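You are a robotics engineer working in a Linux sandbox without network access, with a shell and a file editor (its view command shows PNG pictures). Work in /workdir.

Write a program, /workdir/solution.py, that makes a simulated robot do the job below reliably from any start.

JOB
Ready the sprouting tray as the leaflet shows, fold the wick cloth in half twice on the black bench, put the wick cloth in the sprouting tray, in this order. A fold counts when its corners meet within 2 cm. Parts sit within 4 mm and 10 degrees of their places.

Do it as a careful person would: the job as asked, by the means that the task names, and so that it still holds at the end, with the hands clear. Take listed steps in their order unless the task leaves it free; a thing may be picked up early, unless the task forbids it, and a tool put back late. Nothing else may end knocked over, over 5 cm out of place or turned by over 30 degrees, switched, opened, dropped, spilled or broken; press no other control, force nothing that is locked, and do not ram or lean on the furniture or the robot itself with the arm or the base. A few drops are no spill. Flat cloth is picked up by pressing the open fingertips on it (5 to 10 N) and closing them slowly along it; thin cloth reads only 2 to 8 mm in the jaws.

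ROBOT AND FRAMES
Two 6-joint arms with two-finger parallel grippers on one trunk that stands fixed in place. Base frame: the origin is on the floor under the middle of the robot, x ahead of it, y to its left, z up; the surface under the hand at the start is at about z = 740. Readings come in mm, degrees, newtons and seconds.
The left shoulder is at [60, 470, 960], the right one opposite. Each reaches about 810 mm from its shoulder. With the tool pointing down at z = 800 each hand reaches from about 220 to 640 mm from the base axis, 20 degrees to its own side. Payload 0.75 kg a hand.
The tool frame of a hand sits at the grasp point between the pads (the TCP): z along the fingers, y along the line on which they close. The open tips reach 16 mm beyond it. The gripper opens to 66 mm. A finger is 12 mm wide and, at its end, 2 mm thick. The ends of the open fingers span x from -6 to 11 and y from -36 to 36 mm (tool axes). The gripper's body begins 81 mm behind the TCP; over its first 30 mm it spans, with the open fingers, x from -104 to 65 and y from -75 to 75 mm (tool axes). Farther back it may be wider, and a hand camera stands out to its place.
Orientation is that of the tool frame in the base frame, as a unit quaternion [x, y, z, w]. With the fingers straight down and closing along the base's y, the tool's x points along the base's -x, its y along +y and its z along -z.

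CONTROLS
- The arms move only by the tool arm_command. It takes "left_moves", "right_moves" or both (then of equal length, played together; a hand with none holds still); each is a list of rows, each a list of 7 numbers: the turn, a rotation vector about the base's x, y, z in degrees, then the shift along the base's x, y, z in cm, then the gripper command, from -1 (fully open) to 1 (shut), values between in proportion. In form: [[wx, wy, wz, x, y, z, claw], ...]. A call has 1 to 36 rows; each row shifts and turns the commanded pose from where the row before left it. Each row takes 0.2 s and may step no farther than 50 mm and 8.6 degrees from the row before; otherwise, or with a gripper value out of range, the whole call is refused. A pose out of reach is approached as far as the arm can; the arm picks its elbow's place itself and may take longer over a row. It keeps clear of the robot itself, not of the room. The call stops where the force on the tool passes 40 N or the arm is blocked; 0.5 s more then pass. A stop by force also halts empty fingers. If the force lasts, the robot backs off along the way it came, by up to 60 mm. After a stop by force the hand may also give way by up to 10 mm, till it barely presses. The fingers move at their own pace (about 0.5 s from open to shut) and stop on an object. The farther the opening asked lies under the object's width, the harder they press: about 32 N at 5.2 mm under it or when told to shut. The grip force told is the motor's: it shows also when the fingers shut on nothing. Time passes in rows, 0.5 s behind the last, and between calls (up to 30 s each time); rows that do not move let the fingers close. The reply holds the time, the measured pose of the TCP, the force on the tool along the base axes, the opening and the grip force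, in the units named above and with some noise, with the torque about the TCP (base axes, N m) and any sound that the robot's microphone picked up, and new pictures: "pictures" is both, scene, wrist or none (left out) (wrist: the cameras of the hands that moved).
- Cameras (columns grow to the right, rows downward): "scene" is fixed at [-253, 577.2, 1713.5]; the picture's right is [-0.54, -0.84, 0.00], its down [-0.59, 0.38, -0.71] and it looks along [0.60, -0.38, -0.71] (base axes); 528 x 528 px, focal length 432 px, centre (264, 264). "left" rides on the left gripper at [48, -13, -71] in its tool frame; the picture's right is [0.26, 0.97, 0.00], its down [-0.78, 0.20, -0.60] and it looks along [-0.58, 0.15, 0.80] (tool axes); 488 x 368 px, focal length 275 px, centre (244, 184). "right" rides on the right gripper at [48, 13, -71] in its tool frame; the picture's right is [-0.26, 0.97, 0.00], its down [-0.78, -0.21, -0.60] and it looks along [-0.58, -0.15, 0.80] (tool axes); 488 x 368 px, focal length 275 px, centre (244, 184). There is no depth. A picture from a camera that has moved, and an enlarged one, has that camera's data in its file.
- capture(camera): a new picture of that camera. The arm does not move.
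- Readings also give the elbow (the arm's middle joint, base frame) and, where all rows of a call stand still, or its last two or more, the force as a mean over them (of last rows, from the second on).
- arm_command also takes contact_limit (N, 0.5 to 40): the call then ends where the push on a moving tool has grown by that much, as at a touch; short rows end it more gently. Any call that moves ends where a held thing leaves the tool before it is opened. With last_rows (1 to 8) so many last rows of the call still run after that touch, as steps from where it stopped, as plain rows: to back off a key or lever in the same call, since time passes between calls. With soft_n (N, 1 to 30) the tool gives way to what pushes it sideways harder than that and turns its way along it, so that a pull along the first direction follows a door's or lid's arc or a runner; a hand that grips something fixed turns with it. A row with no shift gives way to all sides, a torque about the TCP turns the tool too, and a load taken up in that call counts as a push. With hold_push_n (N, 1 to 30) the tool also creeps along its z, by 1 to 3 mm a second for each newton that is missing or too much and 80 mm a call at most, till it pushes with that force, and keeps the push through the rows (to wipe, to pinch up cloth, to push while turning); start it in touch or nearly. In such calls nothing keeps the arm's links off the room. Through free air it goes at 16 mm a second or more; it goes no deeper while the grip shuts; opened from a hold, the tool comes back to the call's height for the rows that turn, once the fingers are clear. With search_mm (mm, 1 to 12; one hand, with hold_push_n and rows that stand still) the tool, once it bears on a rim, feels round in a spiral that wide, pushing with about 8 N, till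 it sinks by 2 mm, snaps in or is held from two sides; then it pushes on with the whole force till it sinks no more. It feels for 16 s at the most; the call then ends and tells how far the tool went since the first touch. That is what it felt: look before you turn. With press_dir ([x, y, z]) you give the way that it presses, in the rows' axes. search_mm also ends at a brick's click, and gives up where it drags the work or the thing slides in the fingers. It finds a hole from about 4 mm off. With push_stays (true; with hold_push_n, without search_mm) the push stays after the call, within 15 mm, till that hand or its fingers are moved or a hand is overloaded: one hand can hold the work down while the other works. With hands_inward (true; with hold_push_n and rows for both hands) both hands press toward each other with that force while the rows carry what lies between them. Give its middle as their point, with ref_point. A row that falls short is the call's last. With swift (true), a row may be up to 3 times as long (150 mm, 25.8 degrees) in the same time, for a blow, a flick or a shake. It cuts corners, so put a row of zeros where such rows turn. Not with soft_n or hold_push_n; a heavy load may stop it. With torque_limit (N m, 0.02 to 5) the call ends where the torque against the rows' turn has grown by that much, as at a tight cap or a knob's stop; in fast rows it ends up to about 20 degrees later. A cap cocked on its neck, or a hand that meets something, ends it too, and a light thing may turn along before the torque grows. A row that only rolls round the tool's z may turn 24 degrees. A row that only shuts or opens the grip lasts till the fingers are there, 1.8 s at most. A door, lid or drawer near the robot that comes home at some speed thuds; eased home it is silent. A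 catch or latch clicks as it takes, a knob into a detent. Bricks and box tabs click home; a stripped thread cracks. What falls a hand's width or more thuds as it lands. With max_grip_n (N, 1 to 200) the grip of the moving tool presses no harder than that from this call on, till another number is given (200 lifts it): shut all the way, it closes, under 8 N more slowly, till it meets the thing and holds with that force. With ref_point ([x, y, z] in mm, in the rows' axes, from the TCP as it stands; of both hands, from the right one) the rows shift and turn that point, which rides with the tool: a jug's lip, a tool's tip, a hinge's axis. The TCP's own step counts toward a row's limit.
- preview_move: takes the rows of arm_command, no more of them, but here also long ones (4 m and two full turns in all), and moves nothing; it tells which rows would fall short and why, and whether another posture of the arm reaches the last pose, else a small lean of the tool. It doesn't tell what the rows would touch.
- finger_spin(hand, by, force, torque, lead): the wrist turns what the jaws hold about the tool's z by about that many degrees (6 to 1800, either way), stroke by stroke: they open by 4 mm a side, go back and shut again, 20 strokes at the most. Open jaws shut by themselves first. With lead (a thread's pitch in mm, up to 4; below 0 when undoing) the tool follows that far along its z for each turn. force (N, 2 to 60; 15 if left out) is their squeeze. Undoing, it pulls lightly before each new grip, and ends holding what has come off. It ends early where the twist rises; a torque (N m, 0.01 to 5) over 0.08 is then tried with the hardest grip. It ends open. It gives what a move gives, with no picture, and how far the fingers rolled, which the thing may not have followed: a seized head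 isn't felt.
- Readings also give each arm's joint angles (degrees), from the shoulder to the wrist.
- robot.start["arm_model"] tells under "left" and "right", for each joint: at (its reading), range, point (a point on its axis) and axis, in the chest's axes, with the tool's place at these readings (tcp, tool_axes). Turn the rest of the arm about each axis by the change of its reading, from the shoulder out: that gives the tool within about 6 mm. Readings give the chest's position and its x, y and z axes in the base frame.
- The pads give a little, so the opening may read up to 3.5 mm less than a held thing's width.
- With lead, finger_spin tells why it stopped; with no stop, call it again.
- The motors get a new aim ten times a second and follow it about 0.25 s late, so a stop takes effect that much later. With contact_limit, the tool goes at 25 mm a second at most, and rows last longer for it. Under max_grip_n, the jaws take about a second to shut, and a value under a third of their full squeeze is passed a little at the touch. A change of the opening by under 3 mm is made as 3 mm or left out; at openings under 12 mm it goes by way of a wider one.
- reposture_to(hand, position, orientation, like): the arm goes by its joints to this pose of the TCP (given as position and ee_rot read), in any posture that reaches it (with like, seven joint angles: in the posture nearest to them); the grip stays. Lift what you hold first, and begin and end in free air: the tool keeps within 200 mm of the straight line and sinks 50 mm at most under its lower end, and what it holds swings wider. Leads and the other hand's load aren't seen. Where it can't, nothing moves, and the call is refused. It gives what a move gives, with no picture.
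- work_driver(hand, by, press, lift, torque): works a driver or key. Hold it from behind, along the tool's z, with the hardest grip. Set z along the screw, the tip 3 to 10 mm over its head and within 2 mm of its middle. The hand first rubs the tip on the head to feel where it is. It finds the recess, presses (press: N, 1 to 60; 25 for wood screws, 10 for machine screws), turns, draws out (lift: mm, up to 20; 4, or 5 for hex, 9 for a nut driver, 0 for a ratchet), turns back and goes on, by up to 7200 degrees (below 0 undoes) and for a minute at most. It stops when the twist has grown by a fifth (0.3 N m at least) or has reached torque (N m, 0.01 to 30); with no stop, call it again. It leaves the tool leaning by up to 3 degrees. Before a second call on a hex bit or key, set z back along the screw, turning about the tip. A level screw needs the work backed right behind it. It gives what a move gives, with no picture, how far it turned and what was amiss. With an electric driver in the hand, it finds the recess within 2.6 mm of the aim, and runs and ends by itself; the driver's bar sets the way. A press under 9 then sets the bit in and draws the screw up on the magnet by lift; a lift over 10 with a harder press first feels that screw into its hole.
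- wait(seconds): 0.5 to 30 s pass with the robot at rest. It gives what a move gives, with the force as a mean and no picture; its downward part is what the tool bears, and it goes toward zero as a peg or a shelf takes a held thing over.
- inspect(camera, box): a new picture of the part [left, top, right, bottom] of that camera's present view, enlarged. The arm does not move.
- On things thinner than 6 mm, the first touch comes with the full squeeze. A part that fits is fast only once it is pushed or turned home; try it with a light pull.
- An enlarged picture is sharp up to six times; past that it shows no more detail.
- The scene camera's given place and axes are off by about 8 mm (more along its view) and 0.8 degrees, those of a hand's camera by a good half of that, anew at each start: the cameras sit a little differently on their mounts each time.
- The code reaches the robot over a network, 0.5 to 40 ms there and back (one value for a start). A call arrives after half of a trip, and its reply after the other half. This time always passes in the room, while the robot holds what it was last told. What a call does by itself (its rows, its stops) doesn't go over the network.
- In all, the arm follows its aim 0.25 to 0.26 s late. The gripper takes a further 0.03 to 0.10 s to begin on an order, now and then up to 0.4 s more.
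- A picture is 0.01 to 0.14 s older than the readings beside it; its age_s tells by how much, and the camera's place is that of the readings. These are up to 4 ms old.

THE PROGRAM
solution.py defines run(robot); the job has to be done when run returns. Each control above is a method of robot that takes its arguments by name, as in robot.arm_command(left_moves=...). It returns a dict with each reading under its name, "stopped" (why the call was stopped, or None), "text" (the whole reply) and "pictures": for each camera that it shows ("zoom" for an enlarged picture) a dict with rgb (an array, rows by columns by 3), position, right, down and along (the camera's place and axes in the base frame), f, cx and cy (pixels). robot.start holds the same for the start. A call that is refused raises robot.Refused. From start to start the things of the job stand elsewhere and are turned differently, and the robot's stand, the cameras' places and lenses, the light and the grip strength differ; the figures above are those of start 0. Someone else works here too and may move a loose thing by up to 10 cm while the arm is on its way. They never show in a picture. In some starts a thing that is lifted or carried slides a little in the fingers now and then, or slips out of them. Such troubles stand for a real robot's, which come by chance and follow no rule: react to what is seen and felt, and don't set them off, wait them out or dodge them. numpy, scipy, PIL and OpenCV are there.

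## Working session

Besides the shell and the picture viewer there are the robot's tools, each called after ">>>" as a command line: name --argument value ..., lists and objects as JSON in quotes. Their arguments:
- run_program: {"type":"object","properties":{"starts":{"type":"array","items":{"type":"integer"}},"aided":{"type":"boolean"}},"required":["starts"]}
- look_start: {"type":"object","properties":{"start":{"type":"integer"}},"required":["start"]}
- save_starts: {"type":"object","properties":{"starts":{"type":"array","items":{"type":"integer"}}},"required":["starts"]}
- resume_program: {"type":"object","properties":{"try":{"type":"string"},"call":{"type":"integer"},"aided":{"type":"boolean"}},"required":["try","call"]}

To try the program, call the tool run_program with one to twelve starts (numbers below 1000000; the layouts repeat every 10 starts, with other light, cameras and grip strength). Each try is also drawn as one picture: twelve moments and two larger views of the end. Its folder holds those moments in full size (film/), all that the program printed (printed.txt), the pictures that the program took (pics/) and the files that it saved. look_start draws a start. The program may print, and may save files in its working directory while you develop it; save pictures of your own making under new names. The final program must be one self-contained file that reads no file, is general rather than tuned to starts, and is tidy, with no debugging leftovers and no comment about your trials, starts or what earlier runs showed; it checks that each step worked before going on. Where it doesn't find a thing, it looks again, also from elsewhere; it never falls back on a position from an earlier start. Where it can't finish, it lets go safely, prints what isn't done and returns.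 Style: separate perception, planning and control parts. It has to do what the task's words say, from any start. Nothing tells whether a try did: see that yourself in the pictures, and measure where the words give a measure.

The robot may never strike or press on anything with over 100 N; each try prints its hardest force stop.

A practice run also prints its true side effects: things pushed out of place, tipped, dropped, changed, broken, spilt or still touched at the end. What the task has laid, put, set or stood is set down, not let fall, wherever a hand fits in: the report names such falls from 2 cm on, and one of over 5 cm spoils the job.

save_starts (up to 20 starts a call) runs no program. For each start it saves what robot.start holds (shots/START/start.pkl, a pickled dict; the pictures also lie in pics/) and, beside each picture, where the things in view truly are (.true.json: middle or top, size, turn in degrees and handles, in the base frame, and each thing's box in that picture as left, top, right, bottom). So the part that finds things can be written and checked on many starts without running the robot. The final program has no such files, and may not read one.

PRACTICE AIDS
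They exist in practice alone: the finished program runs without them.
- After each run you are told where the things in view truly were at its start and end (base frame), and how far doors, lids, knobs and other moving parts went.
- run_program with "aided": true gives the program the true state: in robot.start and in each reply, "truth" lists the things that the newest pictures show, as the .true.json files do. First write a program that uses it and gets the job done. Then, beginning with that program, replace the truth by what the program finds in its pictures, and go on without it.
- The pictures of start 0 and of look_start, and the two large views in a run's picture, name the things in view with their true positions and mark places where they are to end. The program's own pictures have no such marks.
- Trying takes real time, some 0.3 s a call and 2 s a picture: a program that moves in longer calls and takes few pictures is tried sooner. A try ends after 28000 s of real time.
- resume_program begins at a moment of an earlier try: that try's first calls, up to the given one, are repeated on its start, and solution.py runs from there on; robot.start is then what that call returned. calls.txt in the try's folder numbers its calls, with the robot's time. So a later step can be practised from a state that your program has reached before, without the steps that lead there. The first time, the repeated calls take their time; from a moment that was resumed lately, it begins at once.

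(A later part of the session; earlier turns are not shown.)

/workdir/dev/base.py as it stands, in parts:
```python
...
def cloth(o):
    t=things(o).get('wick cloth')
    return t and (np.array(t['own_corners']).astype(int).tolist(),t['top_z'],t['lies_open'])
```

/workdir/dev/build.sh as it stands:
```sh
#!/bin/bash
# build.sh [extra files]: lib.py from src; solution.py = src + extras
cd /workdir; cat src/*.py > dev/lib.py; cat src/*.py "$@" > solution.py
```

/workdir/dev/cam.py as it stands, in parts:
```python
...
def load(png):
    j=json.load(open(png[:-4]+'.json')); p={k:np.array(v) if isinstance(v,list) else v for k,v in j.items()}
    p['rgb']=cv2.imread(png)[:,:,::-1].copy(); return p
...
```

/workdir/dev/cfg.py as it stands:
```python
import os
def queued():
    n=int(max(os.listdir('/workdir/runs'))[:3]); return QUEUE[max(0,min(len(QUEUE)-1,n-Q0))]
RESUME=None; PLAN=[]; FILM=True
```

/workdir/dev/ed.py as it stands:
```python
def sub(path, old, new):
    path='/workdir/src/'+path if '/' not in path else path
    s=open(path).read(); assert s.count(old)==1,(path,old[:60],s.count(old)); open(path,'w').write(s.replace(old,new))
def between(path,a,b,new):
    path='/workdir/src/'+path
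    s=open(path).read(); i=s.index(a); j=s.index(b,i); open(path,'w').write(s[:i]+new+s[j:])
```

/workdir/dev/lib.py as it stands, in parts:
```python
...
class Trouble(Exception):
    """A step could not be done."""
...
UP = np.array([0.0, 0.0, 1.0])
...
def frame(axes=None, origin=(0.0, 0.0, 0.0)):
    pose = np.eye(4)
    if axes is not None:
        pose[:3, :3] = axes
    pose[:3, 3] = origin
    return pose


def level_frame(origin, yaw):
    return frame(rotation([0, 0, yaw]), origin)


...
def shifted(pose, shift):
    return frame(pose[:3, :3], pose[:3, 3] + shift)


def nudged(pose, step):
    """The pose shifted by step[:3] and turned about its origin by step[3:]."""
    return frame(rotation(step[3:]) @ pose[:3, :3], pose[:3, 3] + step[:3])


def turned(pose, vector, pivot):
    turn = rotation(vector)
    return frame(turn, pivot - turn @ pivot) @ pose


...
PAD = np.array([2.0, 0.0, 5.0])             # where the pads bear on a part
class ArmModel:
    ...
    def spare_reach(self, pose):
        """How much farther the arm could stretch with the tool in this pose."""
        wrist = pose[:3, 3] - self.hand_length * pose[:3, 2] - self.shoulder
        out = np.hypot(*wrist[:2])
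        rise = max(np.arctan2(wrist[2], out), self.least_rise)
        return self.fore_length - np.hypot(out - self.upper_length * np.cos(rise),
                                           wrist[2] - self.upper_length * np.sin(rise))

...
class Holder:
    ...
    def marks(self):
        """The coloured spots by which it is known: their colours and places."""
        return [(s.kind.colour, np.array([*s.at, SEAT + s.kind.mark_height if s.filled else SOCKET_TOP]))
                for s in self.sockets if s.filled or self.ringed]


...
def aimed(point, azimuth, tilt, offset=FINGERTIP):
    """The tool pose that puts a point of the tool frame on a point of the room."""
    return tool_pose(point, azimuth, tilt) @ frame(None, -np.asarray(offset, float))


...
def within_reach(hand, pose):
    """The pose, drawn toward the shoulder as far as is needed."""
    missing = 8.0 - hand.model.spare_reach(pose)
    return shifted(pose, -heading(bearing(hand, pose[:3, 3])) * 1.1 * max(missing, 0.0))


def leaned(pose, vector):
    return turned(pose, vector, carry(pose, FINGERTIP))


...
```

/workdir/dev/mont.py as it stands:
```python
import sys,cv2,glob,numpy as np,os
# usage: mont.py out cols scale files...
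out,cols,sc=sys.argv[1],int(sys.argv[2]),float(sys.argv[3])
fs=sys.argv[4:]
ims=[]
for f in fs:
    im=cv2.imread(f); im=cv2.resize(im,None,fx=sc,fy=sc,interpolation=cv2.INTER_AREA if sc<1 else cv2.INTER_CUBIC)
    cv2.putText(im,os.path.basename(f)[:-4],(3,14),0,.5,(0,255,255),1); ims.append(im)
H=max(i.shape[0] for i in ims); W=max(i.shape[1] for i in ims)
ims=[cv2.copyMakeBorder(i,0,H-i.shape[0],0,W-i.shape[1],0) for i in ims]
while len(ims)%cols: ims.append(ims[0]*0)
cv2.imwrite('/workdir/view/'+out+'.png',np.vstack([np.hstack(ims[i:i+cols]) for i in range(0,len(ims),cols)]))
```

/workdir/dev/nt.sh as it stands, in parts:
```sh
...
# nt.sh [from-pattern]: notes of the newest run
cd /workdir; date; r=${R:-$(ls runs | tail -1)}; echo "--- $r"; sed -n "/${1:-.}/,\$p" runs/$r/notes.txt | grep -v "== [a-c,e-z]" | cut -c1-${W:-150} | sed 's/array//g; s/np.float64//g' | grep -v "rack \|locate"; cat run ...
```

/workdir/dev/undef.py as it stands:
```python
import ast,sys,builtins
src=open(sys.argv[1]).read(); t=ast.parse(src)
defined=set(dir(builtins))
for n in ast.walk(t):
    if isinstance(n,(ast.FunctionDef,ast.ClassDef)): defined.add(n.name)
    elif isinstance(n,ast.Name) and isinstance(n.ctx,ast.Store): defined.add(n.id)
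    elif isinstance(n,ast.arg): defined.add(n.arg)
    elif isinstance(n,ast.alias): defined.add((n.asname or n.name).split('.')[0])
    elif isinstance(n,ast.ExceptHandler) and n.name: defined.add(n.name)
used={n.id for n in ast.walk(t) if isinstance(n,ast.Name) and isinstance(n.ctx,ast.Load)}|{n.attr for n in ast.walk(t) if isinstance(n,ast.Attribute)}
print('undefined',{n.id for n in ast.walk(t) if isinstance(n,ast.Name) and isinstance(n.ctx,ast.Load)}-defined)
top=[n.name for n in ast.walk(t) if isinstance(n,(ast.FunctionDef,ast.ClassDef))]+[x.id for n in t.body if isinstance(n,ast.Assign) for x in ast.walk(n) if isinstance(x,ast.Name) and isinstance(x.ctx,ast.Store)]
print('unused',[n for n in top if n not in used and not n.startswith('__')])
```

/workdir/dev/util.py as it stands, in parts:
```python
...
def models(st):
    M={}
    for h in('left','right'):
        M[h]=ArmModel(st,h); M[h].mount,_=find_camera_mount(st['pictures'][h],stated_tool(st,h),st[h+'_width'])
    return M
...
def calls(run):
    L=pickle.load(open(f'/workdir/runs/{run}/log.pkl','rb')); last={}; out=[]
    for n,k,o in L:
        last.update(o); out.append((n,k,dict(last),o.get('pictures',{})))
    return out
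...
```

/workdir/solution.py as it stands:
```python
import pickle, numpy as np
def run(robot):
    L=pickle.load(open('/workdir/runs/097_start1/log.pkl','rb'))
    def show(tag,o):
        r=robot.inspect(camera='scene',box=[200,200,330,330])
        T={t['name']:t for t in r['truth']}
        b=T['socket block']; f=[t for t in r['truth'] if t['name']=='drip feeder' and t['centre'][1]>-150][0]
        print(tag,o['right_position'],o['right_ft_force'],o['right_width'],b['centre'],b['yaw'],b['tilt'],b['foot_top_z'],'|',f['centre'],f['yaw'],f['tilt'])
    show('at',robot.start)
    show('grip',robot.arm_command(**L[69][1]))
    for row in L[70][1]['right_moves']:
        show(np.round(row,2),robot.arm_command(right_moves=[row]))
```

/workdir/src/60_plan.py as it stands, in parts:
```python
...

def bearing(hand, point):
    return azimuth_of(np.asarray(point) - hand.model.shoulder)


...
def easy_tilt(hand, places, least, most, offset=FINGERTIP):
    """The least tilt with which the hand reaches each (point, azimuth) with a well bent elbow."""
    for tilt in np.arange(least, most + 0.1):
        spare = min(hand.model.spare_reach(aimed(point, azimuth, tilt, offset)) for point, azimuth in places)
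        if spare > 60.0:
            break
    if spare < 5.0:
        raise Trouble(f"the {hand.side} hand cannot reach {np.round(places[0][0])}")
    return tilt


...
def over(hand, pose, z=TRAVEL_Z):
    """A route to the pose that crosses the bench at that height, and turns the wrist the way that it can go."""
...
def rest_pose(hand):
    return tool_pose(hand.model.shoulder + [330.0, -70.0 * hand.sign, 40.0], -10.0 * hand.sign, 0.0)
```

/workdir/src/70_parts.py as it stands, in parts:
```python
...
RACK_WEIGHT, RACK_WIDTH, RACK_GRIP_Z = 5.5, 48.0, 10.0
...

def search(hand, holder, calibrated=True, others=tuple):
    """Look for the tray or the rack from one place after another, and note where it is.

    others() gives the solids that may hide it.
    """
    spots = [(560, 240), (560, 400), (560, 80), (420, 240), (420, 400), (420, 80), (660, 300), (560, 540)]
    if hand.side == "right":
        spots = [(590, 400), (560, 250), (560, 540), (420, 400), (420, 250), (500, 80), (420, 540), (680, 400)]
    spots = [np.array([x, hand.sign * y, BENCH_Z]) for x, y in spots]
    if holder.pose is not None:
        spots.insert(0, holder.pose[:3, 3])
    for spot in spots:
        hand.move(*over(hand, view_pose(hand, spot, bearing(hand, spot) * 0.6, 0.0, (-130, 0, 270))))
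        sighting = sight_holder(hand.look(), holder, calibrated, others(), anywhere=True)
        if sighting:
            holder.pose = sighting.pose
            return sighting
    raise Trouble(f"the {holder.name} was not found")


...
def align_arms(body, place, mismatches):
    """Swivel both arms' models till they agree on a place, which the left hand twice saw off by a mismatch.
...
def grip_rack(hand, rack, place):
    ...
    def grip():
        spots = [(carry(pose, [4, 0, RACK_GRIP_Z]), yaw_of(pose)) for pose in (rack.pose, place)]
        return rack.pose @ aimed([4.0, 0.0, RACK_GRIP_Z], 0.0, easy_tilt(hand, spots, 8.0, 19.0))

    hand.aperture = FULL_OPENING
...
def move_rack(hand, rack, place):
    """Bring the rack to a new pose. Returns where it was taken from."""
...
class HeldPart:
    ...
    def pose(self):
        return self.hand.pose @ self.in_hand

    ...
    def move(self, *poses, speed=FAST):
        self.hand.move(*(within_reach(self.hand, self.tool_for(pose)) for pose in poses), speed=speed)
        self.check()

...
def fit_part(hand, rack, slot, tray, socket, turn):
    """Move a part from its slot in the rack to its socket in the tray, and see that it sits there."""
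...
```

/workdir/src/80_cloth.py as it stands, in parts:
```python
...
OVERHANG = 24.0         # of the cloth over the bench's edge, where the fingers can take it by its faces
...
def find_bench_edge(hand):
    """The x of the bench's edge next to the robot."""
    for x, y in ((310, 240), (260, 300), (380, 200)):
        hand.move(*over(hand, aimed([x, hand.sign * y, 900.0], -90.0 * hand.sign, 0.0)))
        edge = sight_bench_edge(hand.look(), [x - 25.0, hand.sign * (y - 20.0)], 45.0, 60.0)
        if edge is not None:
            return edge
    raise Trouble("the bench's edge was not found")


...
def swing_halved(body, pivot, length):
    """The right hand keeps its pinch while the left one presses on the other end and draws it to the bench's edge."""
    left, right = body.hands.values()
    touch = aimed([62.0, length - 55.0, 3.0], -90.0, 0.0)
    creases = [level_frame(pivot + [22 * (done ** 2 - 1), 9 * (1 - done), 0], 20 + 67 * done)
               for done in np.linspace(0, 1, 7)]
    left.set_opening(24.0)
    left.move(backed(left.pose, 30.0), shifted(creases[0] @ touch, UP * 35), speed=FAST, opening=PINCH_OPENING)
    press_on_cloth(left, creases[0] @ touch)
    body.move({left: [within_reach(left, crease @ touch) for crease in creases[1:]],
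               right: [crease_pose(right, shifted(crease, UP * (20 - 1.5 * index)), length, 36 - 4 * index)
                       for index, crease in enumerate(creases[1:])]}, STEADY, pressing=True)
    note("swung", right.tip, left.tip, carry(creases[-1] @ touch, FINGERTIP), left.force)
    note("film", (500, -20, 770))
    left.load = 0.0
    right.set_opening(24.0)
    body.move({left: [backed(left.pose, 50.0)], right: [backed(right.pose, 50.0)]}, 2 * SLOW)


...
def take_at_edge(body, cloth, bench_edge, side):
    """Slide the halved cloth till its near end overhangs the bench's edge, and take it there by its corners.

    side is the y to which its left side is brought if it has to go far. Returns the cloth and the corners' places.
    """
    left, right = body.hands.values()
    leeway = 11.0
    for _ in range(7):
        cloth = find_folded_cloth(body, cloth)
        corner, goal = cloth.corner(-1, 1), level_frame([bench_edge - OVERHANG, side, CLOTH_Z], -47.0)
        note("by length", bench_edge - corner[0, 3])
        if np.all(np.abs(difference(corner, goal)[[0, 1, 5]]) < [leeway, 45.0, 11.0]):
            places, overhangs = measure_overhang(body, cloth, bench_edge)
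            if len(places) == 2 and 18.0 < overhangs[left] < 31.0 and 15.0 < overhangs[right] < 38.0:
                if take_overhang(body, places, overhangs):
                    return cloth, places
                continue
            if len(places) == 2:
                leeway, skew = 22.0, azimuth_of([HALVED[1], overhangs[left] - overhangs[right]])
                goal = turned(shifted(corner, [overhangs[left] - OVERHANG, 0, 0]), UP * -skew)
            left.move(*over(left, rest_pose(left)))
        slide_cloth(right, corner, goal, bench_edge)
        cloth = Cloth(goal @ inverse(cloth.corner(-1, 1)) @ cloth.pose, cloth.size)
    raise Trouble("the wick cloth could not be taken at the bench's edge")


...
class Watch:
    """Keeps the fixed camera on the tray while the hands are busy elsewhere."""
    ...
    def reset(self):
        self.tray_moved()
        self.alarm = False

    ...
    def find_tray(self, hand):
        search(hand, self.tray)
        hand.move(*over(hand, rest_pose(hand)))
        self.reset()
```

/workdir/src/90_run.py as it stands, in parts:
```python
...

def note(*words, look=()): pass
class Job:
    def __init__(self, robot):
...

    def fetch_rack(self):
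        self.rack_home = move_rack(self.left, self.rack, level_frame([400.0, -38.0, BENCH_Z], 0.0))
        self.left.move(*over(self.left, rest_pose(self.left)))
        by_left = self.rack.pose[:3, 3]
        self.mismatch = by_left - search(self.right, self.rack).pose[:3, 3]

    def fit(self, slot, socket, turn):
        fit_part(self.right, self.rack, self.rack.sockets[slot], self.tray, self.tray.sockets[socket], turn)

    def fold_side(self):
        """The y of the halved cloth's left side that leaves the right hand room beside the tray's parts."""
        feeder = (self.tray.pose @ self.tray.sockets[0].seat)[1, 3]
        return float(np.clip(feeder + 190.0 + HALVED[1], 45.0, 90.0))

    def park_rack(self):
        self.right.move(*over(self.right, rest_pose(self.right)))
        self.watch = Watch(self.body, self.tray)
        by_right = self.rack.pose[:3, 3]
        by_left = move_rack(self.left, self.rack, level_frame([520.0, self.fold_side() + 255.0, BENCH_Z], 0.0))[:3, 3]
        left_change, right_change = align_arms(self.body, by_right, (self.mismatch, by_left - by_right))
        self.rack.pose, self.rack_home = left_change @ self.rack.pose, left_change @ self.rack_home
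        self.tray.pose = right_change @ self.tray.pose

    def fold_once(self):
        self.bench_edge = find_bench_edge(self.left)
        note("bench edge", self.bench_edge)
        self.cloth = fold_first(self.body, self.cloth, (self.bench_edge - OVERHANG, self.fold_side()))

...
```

>>> resume_program --try "097_start1" --call 68 --aided true

```text
start 1: the program ran to its end; ended at 106 s after 19 calls; force stops 0; side effects: wick feeder is still touched; picture: runs/098_start1/film.png
truly, at the start (base frame, mm): sprouting tray middle [538.0, -418.0, 753.0], turned -73.0 degrees; drip feeder middle [732.0, 249.0, 789.0], turned -91.0 degrees; dial thermometer middle [540.0, 253.0, 769.0], turned -91.0 degrees; name stake middle [636.0, 251.0, 774.0], turned -91.0 degrees; moisture meter middle [588.0, 252.0, 769.0], turned -91.0 degrees; drip feeder middle [684.0, 250.0, 789.0], turned -91.0 degrees; wick cloth middle [486.0, -56.0, 740.0], its own corners [[325.0, 97.0, 741.0], [333.0, -206.0, 741.0], [637.0, -203.0, 741.0], [629.0, 99.0, 741.0]], 100% lying open; sprouting tray top [517.0, -424.0, 744.0], turned -73.0 degrees; leaflet middle [821.0, -281.0, 873.0], turned -89.0 degrees
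truly, at the end (base frame, mm): sprouting tray middle [537.0, -418.0, 753.0], turned -73.0 degrees; drip feeder middle [489.0, -39.0, 816.0], turned -89.0 degrees; name stake middle [394.0, -51.0, 775.0], turned -83.0 degrees; drip feeder middle [670.0, -473.0, 789.0], turned -73.0 degrees; wick cloth middle [485.0, -55.0, 740.0], its own corners [[325.0, 97.0, 741.0], [332.0, -203.0, 741.0], [635.0, -203.0, 741.0], [629.0, 100.0, 741.0]], 100% lying open; black bench top [615.0, -95.0, 740.0], turned -90.0 degrees; sprouting tray top [517.0, -424.0, 744.0], turned -73.0 degrees; socket block middle [394.0, -51.0, 754.0], turned -83.0 degrees; leaflet middle [821.0, -281.0, 873.0], turned -89.0 degrees
at [479.6, -21.7, 808.4] [-6.9, -9.4, 2.7] 49.7 [394.0, -39.0, 754.0] -89.0 0 [740.0, 767.0] | [490.0, -38.0, 789.0] -89.0 0
grip [480.5, -20.8, 808.8] [-4.4, -3.0, 3.1] 30.7 [395.0, -48.0, 754.0] -84.0 0 [740.0, 767.0] | [490.0, -37.0, 790.0] -89.0 1
[ 0.97 -0.53 -0.27  0.13  0.2   1.63  1.  ] [480.0, -21.7, 809.4] [-0.3, -0.2, -4.1] 30.7 [395.0, -50.0, 754.0] -83.0 0 [740.0, 767.0] | [490.0, -38.0, 790.0] -89.0 1
[ 0.01 -0.04 -0.02  0.01 -0.01  0.47  1.  ] [480.0, -22.6, 811.2] [1.8, 3.0, -4.9] 30.7 [394.0, -51.0, 754.0] -83.0 0 [741.0, 767.0] | [489.0, -39.0, 792.0] -89.0 1
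[-0.01 -0.03 -0.02  0.   -0.02  0.52  1.  ] [480.1, -22.8, 816.2] [1.6, 1.8, -5.1] 30.7 [394.0, -51.0, 754.0] -83.0 0 [740.0, 767.0] | [489.0, -39.0, 797.0] -89.0 1
[-0.01 -0.03 -0.03  0.   -0.02  0.52  1.  ] [480.6, -22.4, 820.3] [1.5, 2.3, -4.6] 30.7 [394.0, -51.0, 754.0] -83.0 0 [741.0, 767.0] | [490.0, -38.0, 801.0] -89.0 1
[-0.01 -0.03 -0.03  0.   -0.02  0.52  1.  ] [480.6, -22.9, 826.1] [-1.2, -0.2, -5.5] 30.7 [394.0, -51.0, 754.0] -83.0 0 [740.0, 767.0] | [490.0, -39.0, 806.0] -89.0 1
[-0.01 -0.03 -0.03  0.   -0.02  0.52  1.  ] [480.7, -23.0, 830.5] [-0.8, -0.3, -5.3] 30.7 [394.0, -51.0, 754.0] -83.0 0 [740.0, 767.0] | [490.0, -39.0, 811.0] -89.0 1
[-0.01 -0.02 -0.02  0.   -0.01  0.39  1.  ] [480.4, -23.6, 834.4] [-0.5, 0.2, -5.1] 30.7 [394.0, -51.0, 754.0] -83.0 0 [740.0, 767.0] | [489.0, -39.0, 815.0] -89.0 1
[-0.   -0.01 -0.01  0.   -0.    0.13  1.  ] [480.7, -23.6, 835.8] [-0.6, -0.3, -4.7] 30.7 [394.0, -51.0, 754.0] -83.0 0 [740.0, 767.0] | [489.0, -39.0, 816.0] -89.0 1
```

```bash
cd /workdir/dev; ./build.sh; cat > t6.py <<'E'
from util import *
st=calls('097_start1')[0][2]; M=models(st); L,R=M['left'],M['right']; print(L.hand_length)
for x,y,yaw in ((400,-38,0),(400,-52,10),(400,-52,-10),(400,-68,15),(400,-68,0),(400,-25,0),(385,-38,0),(385,-25,0),(385,-10,0),(400,-38,-15),(385,-25,-15),(385,-25,15)):
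    P=level_frame([x,y,740],yaw)
    l=[L.spare_reach(P@aimed([4,0,10],0,t)) for t in (8,19,26,33)]
    r=[R.spare_reach(P@frame(None,[dx,0,6])@aimed(UP*h,turn,t,PAD)@frame(None,[0,0,0])) for dx,h,turn in((96,69,0),(-96,55,42),(-48,55,-42),(0,59,0)) for t in (16 if not turn else 24,32)]
    print((x,y,yaw),np.round(l),np.round(r))
E
python3 t6.py; python3 - <<'E'
import pickle,glob,json
for s in range(10):
    f=glob.glob(f'/workdir/shots/{s}/**/*scene*.true.json',recursive=True)[0]
    T=json.load(open(f)); T=T if isinstance(T,list) else T['things']
    print(s,[(t['name'],t.get('centre',t.get('top')),t.get('yaw')) for t in T if t['name'] in('name stake','sprouting tray','leaflet','socket block')])
E
```

```text
199.77459798482894
(400, -38, 0) [ 0. 19. 28. 34.] [ 26.  58. 181. 201.  63.  54.  84. 109.]
(400, -52, 10) [-15.  -3.   2.   4.] [ 31.  71. 211. 230.  96.  92. 103. 137.]
(400, -52, -10) [-8. 16. 28. 38.] [ 42.  68. 172. 189.  54.  42.  88. 105.]
(400, -68, 15) [-31. -23. -20. -19.] [ 41.  84. 230. 248. 121. 119. 119. 157.]
(400, -68, 0) [-25.  -7.   2.   8.] [ 48.  82. 208. 226.  90.  81. 109. 135.]
(400, -25, 0) [11. 30. 39. 46.] [ 16.  48. 170. 190.  51.  42.  73.  98.]
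(385, -38, 0) [ 8. 26. 34. 40.] [ 36.  67. 187. 207.  69.  59.  92. 116.]
(385, -25, 0) [19. 37. 46. 51.] [ 26.  57. 176. 195.  57.  47.  81. 105.]
(385, -10, 0) [32. 50. 59. 64.] [ 14.  45. 162. 182.  43.  33.  69.  91.]
(400, -38, -15) [ 5. 32. 46. 58.] [ 35.  56. 146. 163.  32.  17.  72.  83.]
(385, -25, -15) [24. 50. 64. 75.] [ 35.  54. 140. 156.  26.  11.  68.  78.]
(385, -25, 15) [14. 22. 24. 25.] [ 18.  59. 202. 222.  89.  85.  92. 127.]
0 [('sprouting tray', [499.0, -375.0, 753.0], -83.0), ('name stake', [559.0, 219.0, 774.0], -88.0), ('sprouting tray', [477.0, -378.0, 744.0], -83.0), ('leaflet', [811.0, -233.0, 873.0], -82.0)]
1 [('sprouting tray', [538.0, -418.0, 753.0], -73.0), ('name stake', [636.0, 251.0, 774.0], -91.0), ('sprouting tray', [517.0, -424.0, 744.0], -73.0), ('leaflet', [821.0, -281.0, 873.0], -89.0)]
2 [('sprouting tray', [506.0, -405.0, 753.0], -101.0), ('name stake', [511.0, 222.0, 774.0], -91.0), ('sprouting tray', [485.0, -401.0, 744.0], -101.0), ('leaflet', [778.0, -296.0, 873.0], -90.0), ('socket block', [511.0, 222.0, 753.0], -91.0)]
3 [('sprouting tray', [488.0, -394.0, 753.0], -87.0), ('name stake', [571.0, 244.0, 774.0], -105.0), ('sprouting tray', [466.0, -395.0, 744.0], -87.0)]
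4 [('sprouting tray', [512.0, -419.0, 753.0], -91.0), ('name stake', [524.0, 230.0, 774.0], -95.0), ('sprouting tray', [491.0, -419.0, 744.0], -91.0)]
5 [('sprouting tray', [540.0, -443.0, 753.0], -70.0), ('name stake', [602.0, 260.0, 774.0], -73.0), ('sprouting tray', [519.0, -450.0, 744.0], -70.0), ('socket block', [602.0, 260.0, 753.0], -73.0)]
6 [('sprouting tray', [531.0, -383.0, 753.0], -79.0), ('name stake', [565.0, 238.0, 774.0], -82.0), ('sprouting tray', [510.0, -387.0, 744.0], -79.0)]
7 [('sprouting tray', [566.0, -389.0, 753.0], -85.0), ('name stake', [602.0, 262.0, 774.0], -87.0), ('sprouting tray', [544.0, -391.0, 744.0], -85.0), ('leaflet', [829.0, -257.0, 873.0], -89.0)]
8 [('sprouting tray', [460.0, -405.0, 753.0], -78.0), ('name stake', [628.0, 247.0, 774.0], -78.0), ('sprouting tray', [439.0, -410.0, 744.0], -78.0), ('leaflet', [765.0, -194.0, 873.0], -92.0)]
9 [('sprouting tray', [493.0, -405.0, 753.0], -69.0), ('name stake', [615.0, 228.0, 774.0], -105.0), ('sprouting tray', [473.0, -413.0, 744.0], -69.0)]
```

```bash
cd /workdir/dev; python3 - <<'E'
from ed import *
sub('60_plan.py','''def bearing(hand, point):''','''class OutOfReach(Trouble):
    """A thing stands where the hand cannot get at it."""


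def bearing(hand, point):''')
sub('60_plan.py','''raise Trouble(f"the {hand.side} hand cannot reach''','''raise OutOfReach(f"the {hand.side} hand cannot reach''')
sub('70_parts.py','''        return rack.pose @ aimed([4.0, 0.0, RACK_GRIP_Z], 0.0, easy_tilt(hand, spots, 8.0, 19.0))
''','''        return rack.pose @ aimed([4.0, 0.0, RACK_GRIP_Z], 0.0, easy_tilt(hand, spots, 8.0, 19.0 if rack.marks() else 28.0))
''')
sub('90_run.py','''def note(*words, look=()): pass
''','''HANDOVER = level_frame([388.0, -30.0, BENCH_Z], 0.0)      # where both hands reach the rack


def note(*words, look=()): pass
''')
between('90_run.py','''    def fetch_rack(self):''','''    def fold_side(self):''','''    def fetch_rack(self):
        origin = move_rack(self.left, self.rack, HANDOVER)
        self.rack_home = origin if self.rack_home is None else self.rack_home
        rest(self.left)
        by_left = self.rack.pose[:3, 3]
        self.mismatch = by_left - search(self.right, self.rack).pose[:3, 3]

    def fit(self, slot, socket, turn):
        task = (self.right, self.rack, self.rack.sockets[slot], self.tray, self.tray.sockets[socket], turn)
        try:
            fit_part(*task)
        except OutOfReach:
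            rest(self.right)
            self.fetch_rack()
            fit_part(*task)

''')
between('90_run.py','''    def park_rack(self):''','''    def fold_once(self):''','''    def clear_rack_away(self):
        """The left hand takes the rack from the cloth. Returns by how much the hands differed on where it stood."""
        rest(self.right)
        by_right = self.rack.pose[:3, 3]
        return move_rack(self.left, self.rack, level_frame([520.0, self.fold_side() + 255.0, BENCH_Z], 0.0))[:3, 3] - by_right

    def park_rack(self):
        try:
            mismatch = self.clear_rack_away()
        except OutOfReach:
            rest(self.left)
            move_rack(self.right, self.rack, shifted(HANDOVER, -self.mismatch * [1, 1, 0]))
            mismatch = self.clear_rack_away()
        left_change, right_change = align_arms(self.body, HANDOVER[:3, 3], (self.mismatch, mismatch))
        self.rack.pose, self.rack_home = left_change @ self.rack.pose, left_change @ self.rack_home
        self.tray.pose = right_change @ self.tray.pose
        self.watch = Watch(self.body, self.tray)

''')
sub('90_run.py','''        self.right.move(*over(self.right, rest_pose(self.right)))
        move_rack(self.left, self.rack, self.rack_home)''','''        rest(self.right)
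        move_rack(self.left, self.rack, self.rack_home)''')
sub('70_parts.py','''def search(hand, holder, calibrated=True, others=tuple):''','''def rest(hand):
    hand.move(*over(hand, rest_pose(hand)))


def search(hand, holder, calibrated=True, others=tuple):''')
sub('80_cloth.py','''            left.move(*over(left, rest_pose(left)))
''','''            rest(left)
''')
sub('80_cloth.py','''        hand.move(*over(hand, rest_pose(hand)))
        self.reset()''','''        rest(hand)
        self.reset()''')
E
grep -n "rest_pose" ../src/*.py
```

```text
../src/60_plan.py:86:def rest_pose(hand):
../src/70_parts.py:15:    hand.move(*over(hand, rest_pose(hand)))
../src/80_cloth.py:117:        body.move({left: over(left, rest_pose(left)), right: over(right, lookout, 860.0)})
```

```bash
cd /workdir; sed -i "s/^RESUME=.*/RESUME=('097_start1','stake'); PLAN=['park','first','second','put','return']; FILM=True/" dev/cfg.py; dev/build.sh dev/debug.py dev/cfg.py; python3 dev/undef.py solution.py; sed -n 158,160p runs/097_start1/calls.txt
```

```text
undefined {'QUEUE', 'Q0'}
unused ['run', 'truth', 'run', 'queued', 'queued']
158 207.6 s inspect
159 210.4 s arm_command
160 210.4 s capture
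```

>>> resume_program --try "097_start1" --call 158 --aided true

```text
start 1: the program ran to its end; ended at 338 s after 80 calls; force stops 0; side effects: none; picture: runs/099_start1/film.png
truly, at the start (base frame, mm): sprouting tray middle [538.0, -418.0, 753.0], turned -73.0 degrees; drip feeder middle [732.0, 249.0, 789.0], turned -91.0 degrees; dial thermometer middle [540.0, 253.0, 769.0], turned -91.0 degrees; name stake middle [636.0, 251.0, 774.0], turned -91.0 degrees; moisture meter middle [588.0, 252.0, 769.0], turned -91.0 degrees; drip feeder middle [684.0, 250.0, 789.0], turned -91.0 degrees; wick cloth middle [486.0, -56.0, 740.0], its own corners [[325.0, 97.0, 741.0], [333.0, -206.0, 741.0], [637.0, -203.0, 741.0], [629.0, 99.0, 741.0]], 100% lying open; sprouting tray top [517.0, -424.0, 744.0], turned -73.0 degrees; leaflet middle [821.0, -281.0, 873.0], turned -89.0 degrees
truly, at the end (base frame, mm): sprouting tray middle [541.0, -417.0, 753.0], turned -73.0 degrees; drip feeder middle [619.0, -297.0, 789.0], turned -72.0 degrees; dial thermometer middle [632.0, -341.0, 769.0], turned -73.0 degrees; name stake middle [645.0, -384.0, 774.0], turned -71.0 degrees; moisture meter middle [659.0, -428.0, 769.0], turned -73.0 degrees; drip feeder middle [673.0, -472.0, 789.0], turned -73.0 degrees; wick cloth middle [399.0, -26.0, 742.0], its own corners [[245.0, 53.0, 739.0], [548.0, 38.0, 741.0], [552.0, 38.0, 742.0], [250.0, 50.0, 740.0]], 53% lying open; black bench top [615.0, -95.0, 740.0], turned -90.0 degrees; sprouting tray top [520.0, -423.0, 744.0], turned -73.0 degrees; socket block middle [515.0, 301.0, 753.0], turned -89.0 degrees
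Traceback (most recent call last):
  File "solution.py", line 2215, in run
    steps[name]() if name in steps else globals()[name](job)
    ~~~~~~~~~~~^^
  File "solution.py", line 2108, in fold_again
    self.cloth = fold_second(self.body, self.cloth, self.bench_edge, self.fold_side())
                 ~~~~~~~~~~~^^^^^^^^^^^^^^^^^^^^^^^^^^^^^^^^^^^^^^^^^^^^^^^^^^^^^^^^^^
  File "solution.py", line 1928, in fold_second
    cloth, corners = take_at_edge(body, cloth, bench_edge, side)
                     ~~~~~~~~~~~~^^^^^^^^^^^^^^^^^^^^^^^^^^^^^^^
  File "solution.py", line 1881, in take_at_edge
    goal = turned(shifted(corner, [overhangs[left] - OVERHANG, 0, 0]), UP * -skew)
TypeError: turned() missing 1 required positional argument: 'pivot'
```

```bash
cd /workdir; r=$(ls runs | tail -1); cut -c1-170 runs/$r/notes.txt | sed 's/array//g; s/np.float64//g' | grep -v "== done\|touch"
```

```text
[158 0s] == park
[161 214s]    TRUE [[322,94,741],[332,-205,741],[636,-203,741],[626,99,741]] top 742 open 1.00 spread 432
[161 214s]   locate socket block [22.3 -3.7  2.3  0.   0.3  0.4] 177 1.00
[164 222s]   locate socket block [-19.4   4.   -0.7  -0.1  -0.1   0.1] 135 0.96
[166 225s]   locate socket block [-0.2  0.1 -0.2 -0.1 -0.1 -0. ] 136 0.94
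[168 227s]   locate socket block [ 0.9  0.2 -0.9  0.1 -0.1 -0.1] 135 0.94
[172 232s] rack gripped 47.80 [-0.8 -0.8 -2.9  0.  -0.1 -0.1]
[173 234s] rack [ 1.  -0.2 -0.7 -0.5 -0.4  0.6] [ 0.2  0.4 -9.8] 47.80
[174 235s] rack [ 3.7  0.   4.7  0.2 -1.  -0.1] [-5.4 -9.3 -1.8] 47.80
[175 237s] rack [-0.5  1.7 -0.6  0.2  0.2 -0.3] [-5.4 -8.6 -1.5] 47.80
[176 238s] rack [-2.7 -0.6 -2.2 -0.2  0.6 -0.1] [-1.1  0.7  2.5] 47.80
[179 241s]    TRUE [[321,92,741],[332,-206,741],[636,-203,741],[625,99,741]] top 743 open 1.00 spread 432
[179 241s]   locate socket block [-1.  -0.4 -0.6 -0.1  0.3  0.2] 139 0.97
[182 248s]   locate socket block [20.1 -4.1  0.8  0.   0.  -0.1] 177 1.00
[184 250s]   locate socket block [-0.6 -0.   0.2  0.1  0.1 -0. ] 158 1.00
[186 252s]   locate socket block [ 1.   0.1 -0.4  0.  -0.2 -0.1] 132 0.87
[192 258s] rack gripped 47.80 [ 1.3 -2.4  2.5 -0.6 -0.1  0.2]
[193 260s] rack [ 4.7  2.6 -2.2  1.2 -1.6 -1. ] [ 0.1 -1.1 -9.5] 47.80
[194 265s] rack [-3.6 -7.6  8.  -2.   1.2  0.1] [ 4.9 -3.9 -8.9] 47.80
[195 267s] rack [ 0.5 -0.4  3.7 -0.2  0.  -0.1] [ 0.8 -0.4  0.2] 47.80
[196 268s] rack [-3.9  2.  -1.   0.1  0.3  0.7] [-3.7  1.5 11.2] 47.80
[199 271s]    TRUE [[321,90,741],[333,-209,741],[636,-204,741],[624,98,741]] top 742 open 1.00 spread 431
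[199 271s]   locate socket block [ 0.2 -2.4 -0.6  0.  -0.1  0.2] 145 1.00
[199 271s] aligned [20.5 -4.3  0.4] [20.5 -4.   0.6] [-0.9 -1.6]
[200 271s] new green 46464.00
[201 271s] == first
[203 275s] bench edge 265.00
[206 279s] cloth [473.5 -68.6 741.5] 2.00 0.96
[206 279s]   corner [318.9  80.8 741.5] [314.8  85.7 741.5]
[206 279s]   corner [622.8  86.1 741.5] [619.6  89.9 741.5]
[206 279s]   hem [467.3  81.7 741.5]
[206 279s]   corner [ 323.3 -212.3  741.5] [ 322.8 -211.8  741.5]
[206 279s]   corner [ 627.2 -217.6  741.5] [ 626.7 -213.8  741.5]
[206 279s]   hem [ 474.7 -218.4  741.5]
[209 282s] in place 0.97
[215 288s] down [-0.3 -1.   0.9] [-1.2 -0.3  0.3]
[217 297s] pinched (([ 1.6,  1.4, -1.1]), 4.1) (([-0.3, -0.7, -2.8]), 3.4)
[218 303s] moved [ 3.  -1.9  3.1  1.2  0.  -1.4] [ 1.3  3.3 -9.2 -0.4  0.7  1. ]
[219 303s]    TRUE [[550,262,765],[652,-23,752],[665,-25,763],[567,260,776]] top 906 open 0.13 spread 309
[220 307s] moved [ 1.6 -1.8  5.9  0.6 -0.8 -1.3] [-1.3  2.7 -2.3  0.3  0.1  0.8]
[221 307s]    TRUE [[522,248,741],[630,-34,741],[631,-39,741],[520,242,742]] top 779 open 0.50 spread 307
[225 314s] pressed [-0.9  1.2 -2.8 -0.2 -0.1 -0.1] [ 3.  -2.2 12.6]
[226 319s] swung [ 525.6 -101.7  748.1] [301.7 -17.8 743.6] [292.6 -25.7 744.5] [-3. 11. 12.]
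[227 319s]    TRUE [[246,53,739],[548,37,741],[552,37,742],[250,50,740]] top 762 open 0.52 spread 306
[230 322s]    TRUE [[245,53,739],[548,38,741],[552,38,742],[250,50,740]] top 756 open 0.53 spread 307
[230 322s] == second
[232 329s] folded [389.3 -29.2 741.5] -5.32 1.00
[232 329s]   far end -0.25
[232 329s] by length 18.51
[237 338s]   overhang left [239.7  51.2 741.5] 260.50 [278.5  47.2 741.5] 20.78
[238 338s]   overhang right [250.7 -97.5 741.5] 260.00 [278.  -91.6 741.5] 9.34
```

```bash
cd /workdir/dev; python3 - <<'E'
from ed import *
sub('80_cloth.py','''                goal = turned(shifted(corner, [overhangs[left] - OVERHANG, 0, 0]), UP * -skew)
''','''                goal = nudged(corner, np.array([overhangs[left] - OVERHANG, 0, 0, 0, 0, -skew]))
''')
sub('80_cloth.py','''    for x, y in ((310, 240), (260, 300), (380, 200)):''','''    for x, y in ((310, 200), (260, 300), (380, 240)):''')
sub('80_cloth.py','''    body.move({left: [within_reach(left, crease @ touch) for crease in creases[1:]],
''','''    body.move({left: [within_reach(left, leaned(crease @ touch, UP * -0.8 * index)) for index, crease in enumerate(creases[1:])],
''')
E
cd ..; sed -i "s/^RESUME=.*/RESUME=('099_start1','first'); PLAN=['second','put','return']; FILM=True/" dev/cfg.py; dev/build.sh dev/debug.py dev/cfg.py; python3 dev/undef.py solution.py; grep -n "^23[01] " runs/099_start1/calls.txt; head -3 runs/099_start1/calls.txt; python3 -c "
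import pickle; print(pickle.load(open('/workdir/runs/099_start1/ck_first.pkl','rb'))[1])"
```

```text
undefined {'Q0', 'QUEUE'}
unused ['run', 'truth', 'run', 'queued', 'queued']
230:230 322.2 s inspect
231:231 329.1 s arm_command
1 4.0 s arm_command
2 4.0 s capture
3 6.7 s arm_command
230
```

>>> resume_program --try "099_start1" --call 230 --aided true

```text
start 1: the program ran to its end; ended at 515 s after 133 calls; force stops 0; side effects: none; picture: runs/100_start1/film.png
truly, at the start (base frame, mm): sprouting tray middle [538.0, -418.0, 753.0], turned -73.0 degrees; drip feeder middle [732.0, 249.0, 789.0], turned -91.0 degrees; dial thermometer middle [540.0, 253.0, 769.0], turned -91.0 degrees; name stake middle [636.0, 251.0, 774.0], turned -91.0 degrees; moisture meter middle [588.0, 252.0, 769.0], turned -91.0 degrees; drip feeder middle [684.0, 250.0, 789.0], turned -91.0 degrees; wick cloth middle [486.0, -56.0, 740.0], its own corners [[325.0, 97.0, 741.0], [333.0, -206.0, 741.0], [637.0, -203.0, 741.0], [629.0, 99.0, 741.0]], 100% lying open; sprouting tray top [517.0, -424.0, 744.0], turned -73.0 degrees; leaflet middle [821.0, -281.0, 873.0], turned -89.0 degrees
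truly, at the end (base frame, mm): sprouting tray middle [541.0, -417.0, 753.0], turned -73.0 degrees; drip feeder middle [619.0, -297.0, 789.0], turned -72.0 degrees; dial thermometer middle [632.0, -341.0, 769.0], turned -73.0 degrees; name stake middle [645.0, -384.0, 774.0], turned -71.0 degrees; moisture meter middle [659.0, -428.0, 769.0], turned -73.0 degrees; drip feeder middle [673.0, -472.0, 789.0], turned -73.0 degrees; wick cloth middle [525.0, -406.0, 749.0], its own corners [[437.0, -388.0, 756.0], [452.0, -350.0, 745.0], [452.0, -349.0, 745.0], [463.0, -331.0, 763.0]], 28% lying open; black bench top [615.0, -95.0, 740.0], turned -90.0 degrees; sprouting tray top [520.0, -423.0, 744.0], turned -73.0 degrees; socket block middle [635.0, 251.0, 753.0], turned -91.0 degrees
```

```bash
cd /workdir; r=$(ls runs | tail -1); cut -c1-170 runs/$r/notes.txt | sed 's/array//g; s/np.float64//g' | grep -v "== done\|touch"; ls runs/$r/pics | grep png | tail -45 | tr '\n' ' '
```

```text
[230 0s] == second
[232 329s]    TRUE [[245,53,739],[548,38,741],[552,38,742],[250,50,740]] top 756 open 0.53 spread 307
[232 329s] folded [389.3 -29.2 741.5] -5.00 1.00
[232 329s]   far end -0.97
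[232 329s] by length 19.71
[237 338s]   overhang left [239.4  51.6 741.5] 260.00 [278.   47.2 741.5] 20.59
[238 338s]   overhang right [249.  -97.8 741.5] 260.00 [278.  -91.4 741.5] 10.95
[242 347s] pressed [-2.5 -1.4 -5.6 -0.1  0.4 -0.3] [0.6 0.5 4.7]
[243 348s] slid [ 2.1 -3.9 -5.2 -0.7  0.2 -0.2] [6.  8.5 0.7]
[244 349s] slid [-4.5 -2.5 -3.8 -1.3  0.6 -0.1] [-3.7 -8.6  1.3]
[248 354s]    TRUE [[238,42,735],[540,40,741],[545,40,742],[243,38,737]] top 756 open 0.52 spread 307
[248 354s] folded [387.4 -35.6 741.5] -2.46 1.00
[248 354s]   far end -2.15
[248 354s] by length 26.44
[253 363s]   overhang left [231.7  43.  741.5] 260.00 [278.   36.7 741.5] 28.29
[254 363s]   overhang right [ 247.  -108.7  741.5] 260.00 [ 278.  -101.2  741.5] 12.96
[258 372s] pressed [-1.6 -4.2 -5.8 -0.3  0.5 -0.4] [2.6 6.1 7.4]
[259 374s] slid [-1.2 -3.6 -5.2 -0.7  0.2  0.3] [4.7 9.1 0.9]
[263 379s]    TRUE [[239,30,724],[533,37,741],[538,38,742],[241,26,729]] top 756 open 0.51 spread 299
[263 379s] folded [383.3 -41.9 741.5] 0.19 1.00
[263 379s]   far end -2.33
[263 379s] by length 34.28
[268 388s]   overhang left [229.8  28.8 741.5] 259.50 [277.5  25.6 741.5] 29.73
[269 388s]   overhang right [ 244.8 -123.   741.5] 260.50 [ 278.5 -113.1  741.5] 15.68
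[270 388s]    text: left hand would fall short: row 1 (row 1: the arm would meet the robot's body; short by 12.0 mm and 1.0 degrees; no clear posture reaches the last pos
[271 388s]    text: left hand would fall short: row 1 (row 1: the arm would meet the robot's body; short by 6.0 mm and 0.0 degrees; no clear posture reaches the last pose
[272 388s]   lean 42.00 -3.00
[273 388s]    text: right hand would fall short: row 1 (row 1: the arm would meet the robot's body; short by 18.0 mm and 0.0 degrees; no clear posture reaches the last po
[274 388s]    text: right hand would fall short: row 1 (row 1: the arm would meet the robot's body; short by 11.0 mm and 0.0 degrees; no clear posture reaches the last po
[275 388s]   lean 42.00 -3.00
[278 394s]    TRUE [[238,25,724],[533,37,741],[538,38,742],[238,26,734]] top 756 open 0.51 spread 300
[279 394s] at [-5.4  2.  -1. ] [-9.9 -2.9 -1.7]
[281 395s]    TRUE [[238,22,736],[534,37,741],[538,38,742],[238,27,751]] top 758 open 0.52 spread 300
[282 395s] half [-4.7 11.5 -0.6] [ -6.6 -11.1   0. ]
[284 396s]    TRUE [[241,15,736],[534,37,741],[538,38,742],[239,23,753]] top 758 open 0.51 spread 299
[285 396s] in [-0.4  5.  -0.7] [-5.8 -7.1 -1.8]
[287 397s]    TRUE [[249,4,739],[531,36,741],[535,36,742],[238,21,755]] top 758 open 0.52 spread 297
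[288 397s] closed (([240. ,   3.5, 737.9]), 8.9) (([247.6, -97. , 746.9]), 2.4)
[290 408s] moved [-2.8 -2.6 -6.   2.6  0.6 -0.6] [-2.6  1.7 -9.9 -2.6  0.9  0.6]
[291 408s]    TRUE [[470,4,832],[525,39,741],[529,40,742],[474,18,856]] top 856 open 0.25 spread 69
[291 408s]   corner [529.8  26.6 741.5] [523.2  32.5 741.5]
[292 408s]   corner [ 538.3 -106.1  741.5] [ 536.5 -117.9  741.5]
[293 411s] moved [-2.2 -3.7 -4.9  2.6  1.2 -0.2] [-5.3  4.6 -8.4 -2.8  1.3  0.7]
[294 411s]    TRUE [[514,9,754],[524,38,741],[528,39,742],[518,26,775]] top 775 open 0.24 spread 33
[295 411s]    TRUE [[515,9,754],[524,38,741],[528,39,742],[518,26,775]] top 775 open 0.24 spread 33
[295 411s] landed (([512.7,   4.2, 757.5]), ([515.1,   7.4, 763. ])) (([532.9, -85.7, 753.9]), ([538.6, -89.8, 763. ]))
[297 416s]    TRUE [[525,7,761],[524,38,741],[528,39,742],[524,33,772]] top 772 open 0.24 spread 32
[298 416s] opened [515.7   5.5 756.9] [537.2 -90.  752.5]
[300 420s]    TRUE [[539,4,757],[529,31,741],[533,32,742],[546,29,748]] top 771 open 0.24 spread 29
[301 420s] backed [511.9  32.9 771.4] [ 531.5 -117.9  764.5]
[303 422s] == put
[305 428s] folded [465.3 -48.6 741.5] -3.14 0.83
[306 428s] new green 2592.00
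[310 433s] new green 0.00
[312 436s] folded [465.4 -51.4 741.5] -2.33 0.83
[313 436s] new green 0.00
[313 436s] laid [ 62.6 374.5] -18.17
[315 440s] in place 0.50
[317 445s] folded [468.2 -48.6 741.5] 0.15 0.90
[318 445s] new green 0.00
[318 445s] laid [ 66.1 376.4] -15.69
[320 449s] in place 0.67
[320 449s]   fold [401.5 -60.7 741.5]
[322 452s] down [ 0.7 -0.2  1.7]
[324 455s] pinched (([-2.5, -3.7, -4.2]), 0.0)
[328 463s]    TRUE [[540,0,756],[530,25,741],[534,26,742],[546,22,746]] top 765 open 0.26 spread 27
[328 463s] folded [465.4 -54.2 741.5] -3.18 0.94
[329 463s] new green 0.00
[329 463s] laid [ 61.9 371.8] -19.02
[331 467s] in place 1.00
[331 467s]   fold [400.7 -62.6 741.5]
[334 470s] down [-0.7 -2.6  0.8]
[336 473s] pinched (([-1.3, -3.3, -3.6]), 1.9)
[337 473s]    TRUE [[519,8,756],[513,31,741],[517,32,742],[527,29,746]] top 769 open 0.23 spread 24
[337 473s] held [399.1 -65.9 739.9]
[339 483s] moved [2.7 6.2 3.  0.2 3.2 0.2]
[340 483s]    TRUE [[393,-183,753],[399,-157,741],[399,-154,742],[404,-139,748]] top 815 open 0.23 spread 45
[340 483s] gate [ 469.6 -261.8  803.6]
[341 483s] new green 0.00
[342 487s] moved [-2.7  4.7 -1.5  0.8  0.2 -0. ]
[346 497s]    TRUE [[437,-388,756],[452,-350,745],[452,-349,745],[463,-331,763]] top 772 open 0.28 spread 63
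[346 497s] folded [ 528.6 -410.1  741.5] 101.67 0.67
[347 497s] new green 0.00
[347 497s] laid [25.5 12.2] 85.82
[348 497s] == return
[351 500s]   locate socket block [ 0.6 -0.2 -0.2 -0.1  0.1  0. ] 163 0.99
[353 502s]   locate socket block [ 0.6  0.2 -0.4  0.2 -0.  -0. ] 143 0.92
[355 505s] rack gripped 48.00 [ 1.5 -0.1 -0.1 -0.1 -0.3  0.5]
[356 507s] rack [ 1.7 -0.6  1.8  0.  -0.6 -0.5] [  7.   -3.3 -10.1] 48.00
[357 509s] rack [-1.   0.7 -1.4  0.  -0.1  0.2] [-12.    4.8  -0.8] 48.00
[358 511s] rack [-0.3 -0.5  1.5  0.1 -0.1 -0.3] [-11.7   4.4  -0.2] 48.00
[359 512s] rack [-1.4 -0.1 -0.9  0.1  0.5 -0.2] [-12.2   4.7   8.8] 48.00
[362 514s]   locate socket block [-0.2 -0.1 -1.1 -0.   0.2  0.1] 141 0.90
295_left.png 296_right.png 306_right.png 311_left.png 312_right.png 322_left.png 323_right.png 325_left.png 326_right.png 328_left.png 329_right.png 331_left.png 332_right.png 335_left.png 336_right.png 338_left.png 339_right.png 342_left.png 343_right.png 345_left.png 346_right.png 348_zoom.png 350_right.png 351_scene.png 353_right.png 355_scene.png 357_right.png 358_scene.png 360_right.png 362_right.png 363_scene.png 365_right.png 373_right.png 374_scene.png 376_right.png 382_right.png 385_right.png 386_scene.png 391_right.png 392_scene.png 393_zoom.png 396_left.png 398_left.png 407_left.png 408_zoom.png 
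```

```bash
cd /workdir; ls runs/100_start1/pics | grep png | head -12 | tr '\n' ' '; P=runs/100_start1/pics; python3 dev/mont.py a 3 0.9 $(ls $P/*.png | head -9)
```

```text
270_zoom.png 272_right.png 278_left.png 279_right.png 290_right.png 295_left.png 296_right.png 306_right.png 311_left.png 312_right.png 322_left.png 323_right.png 
```

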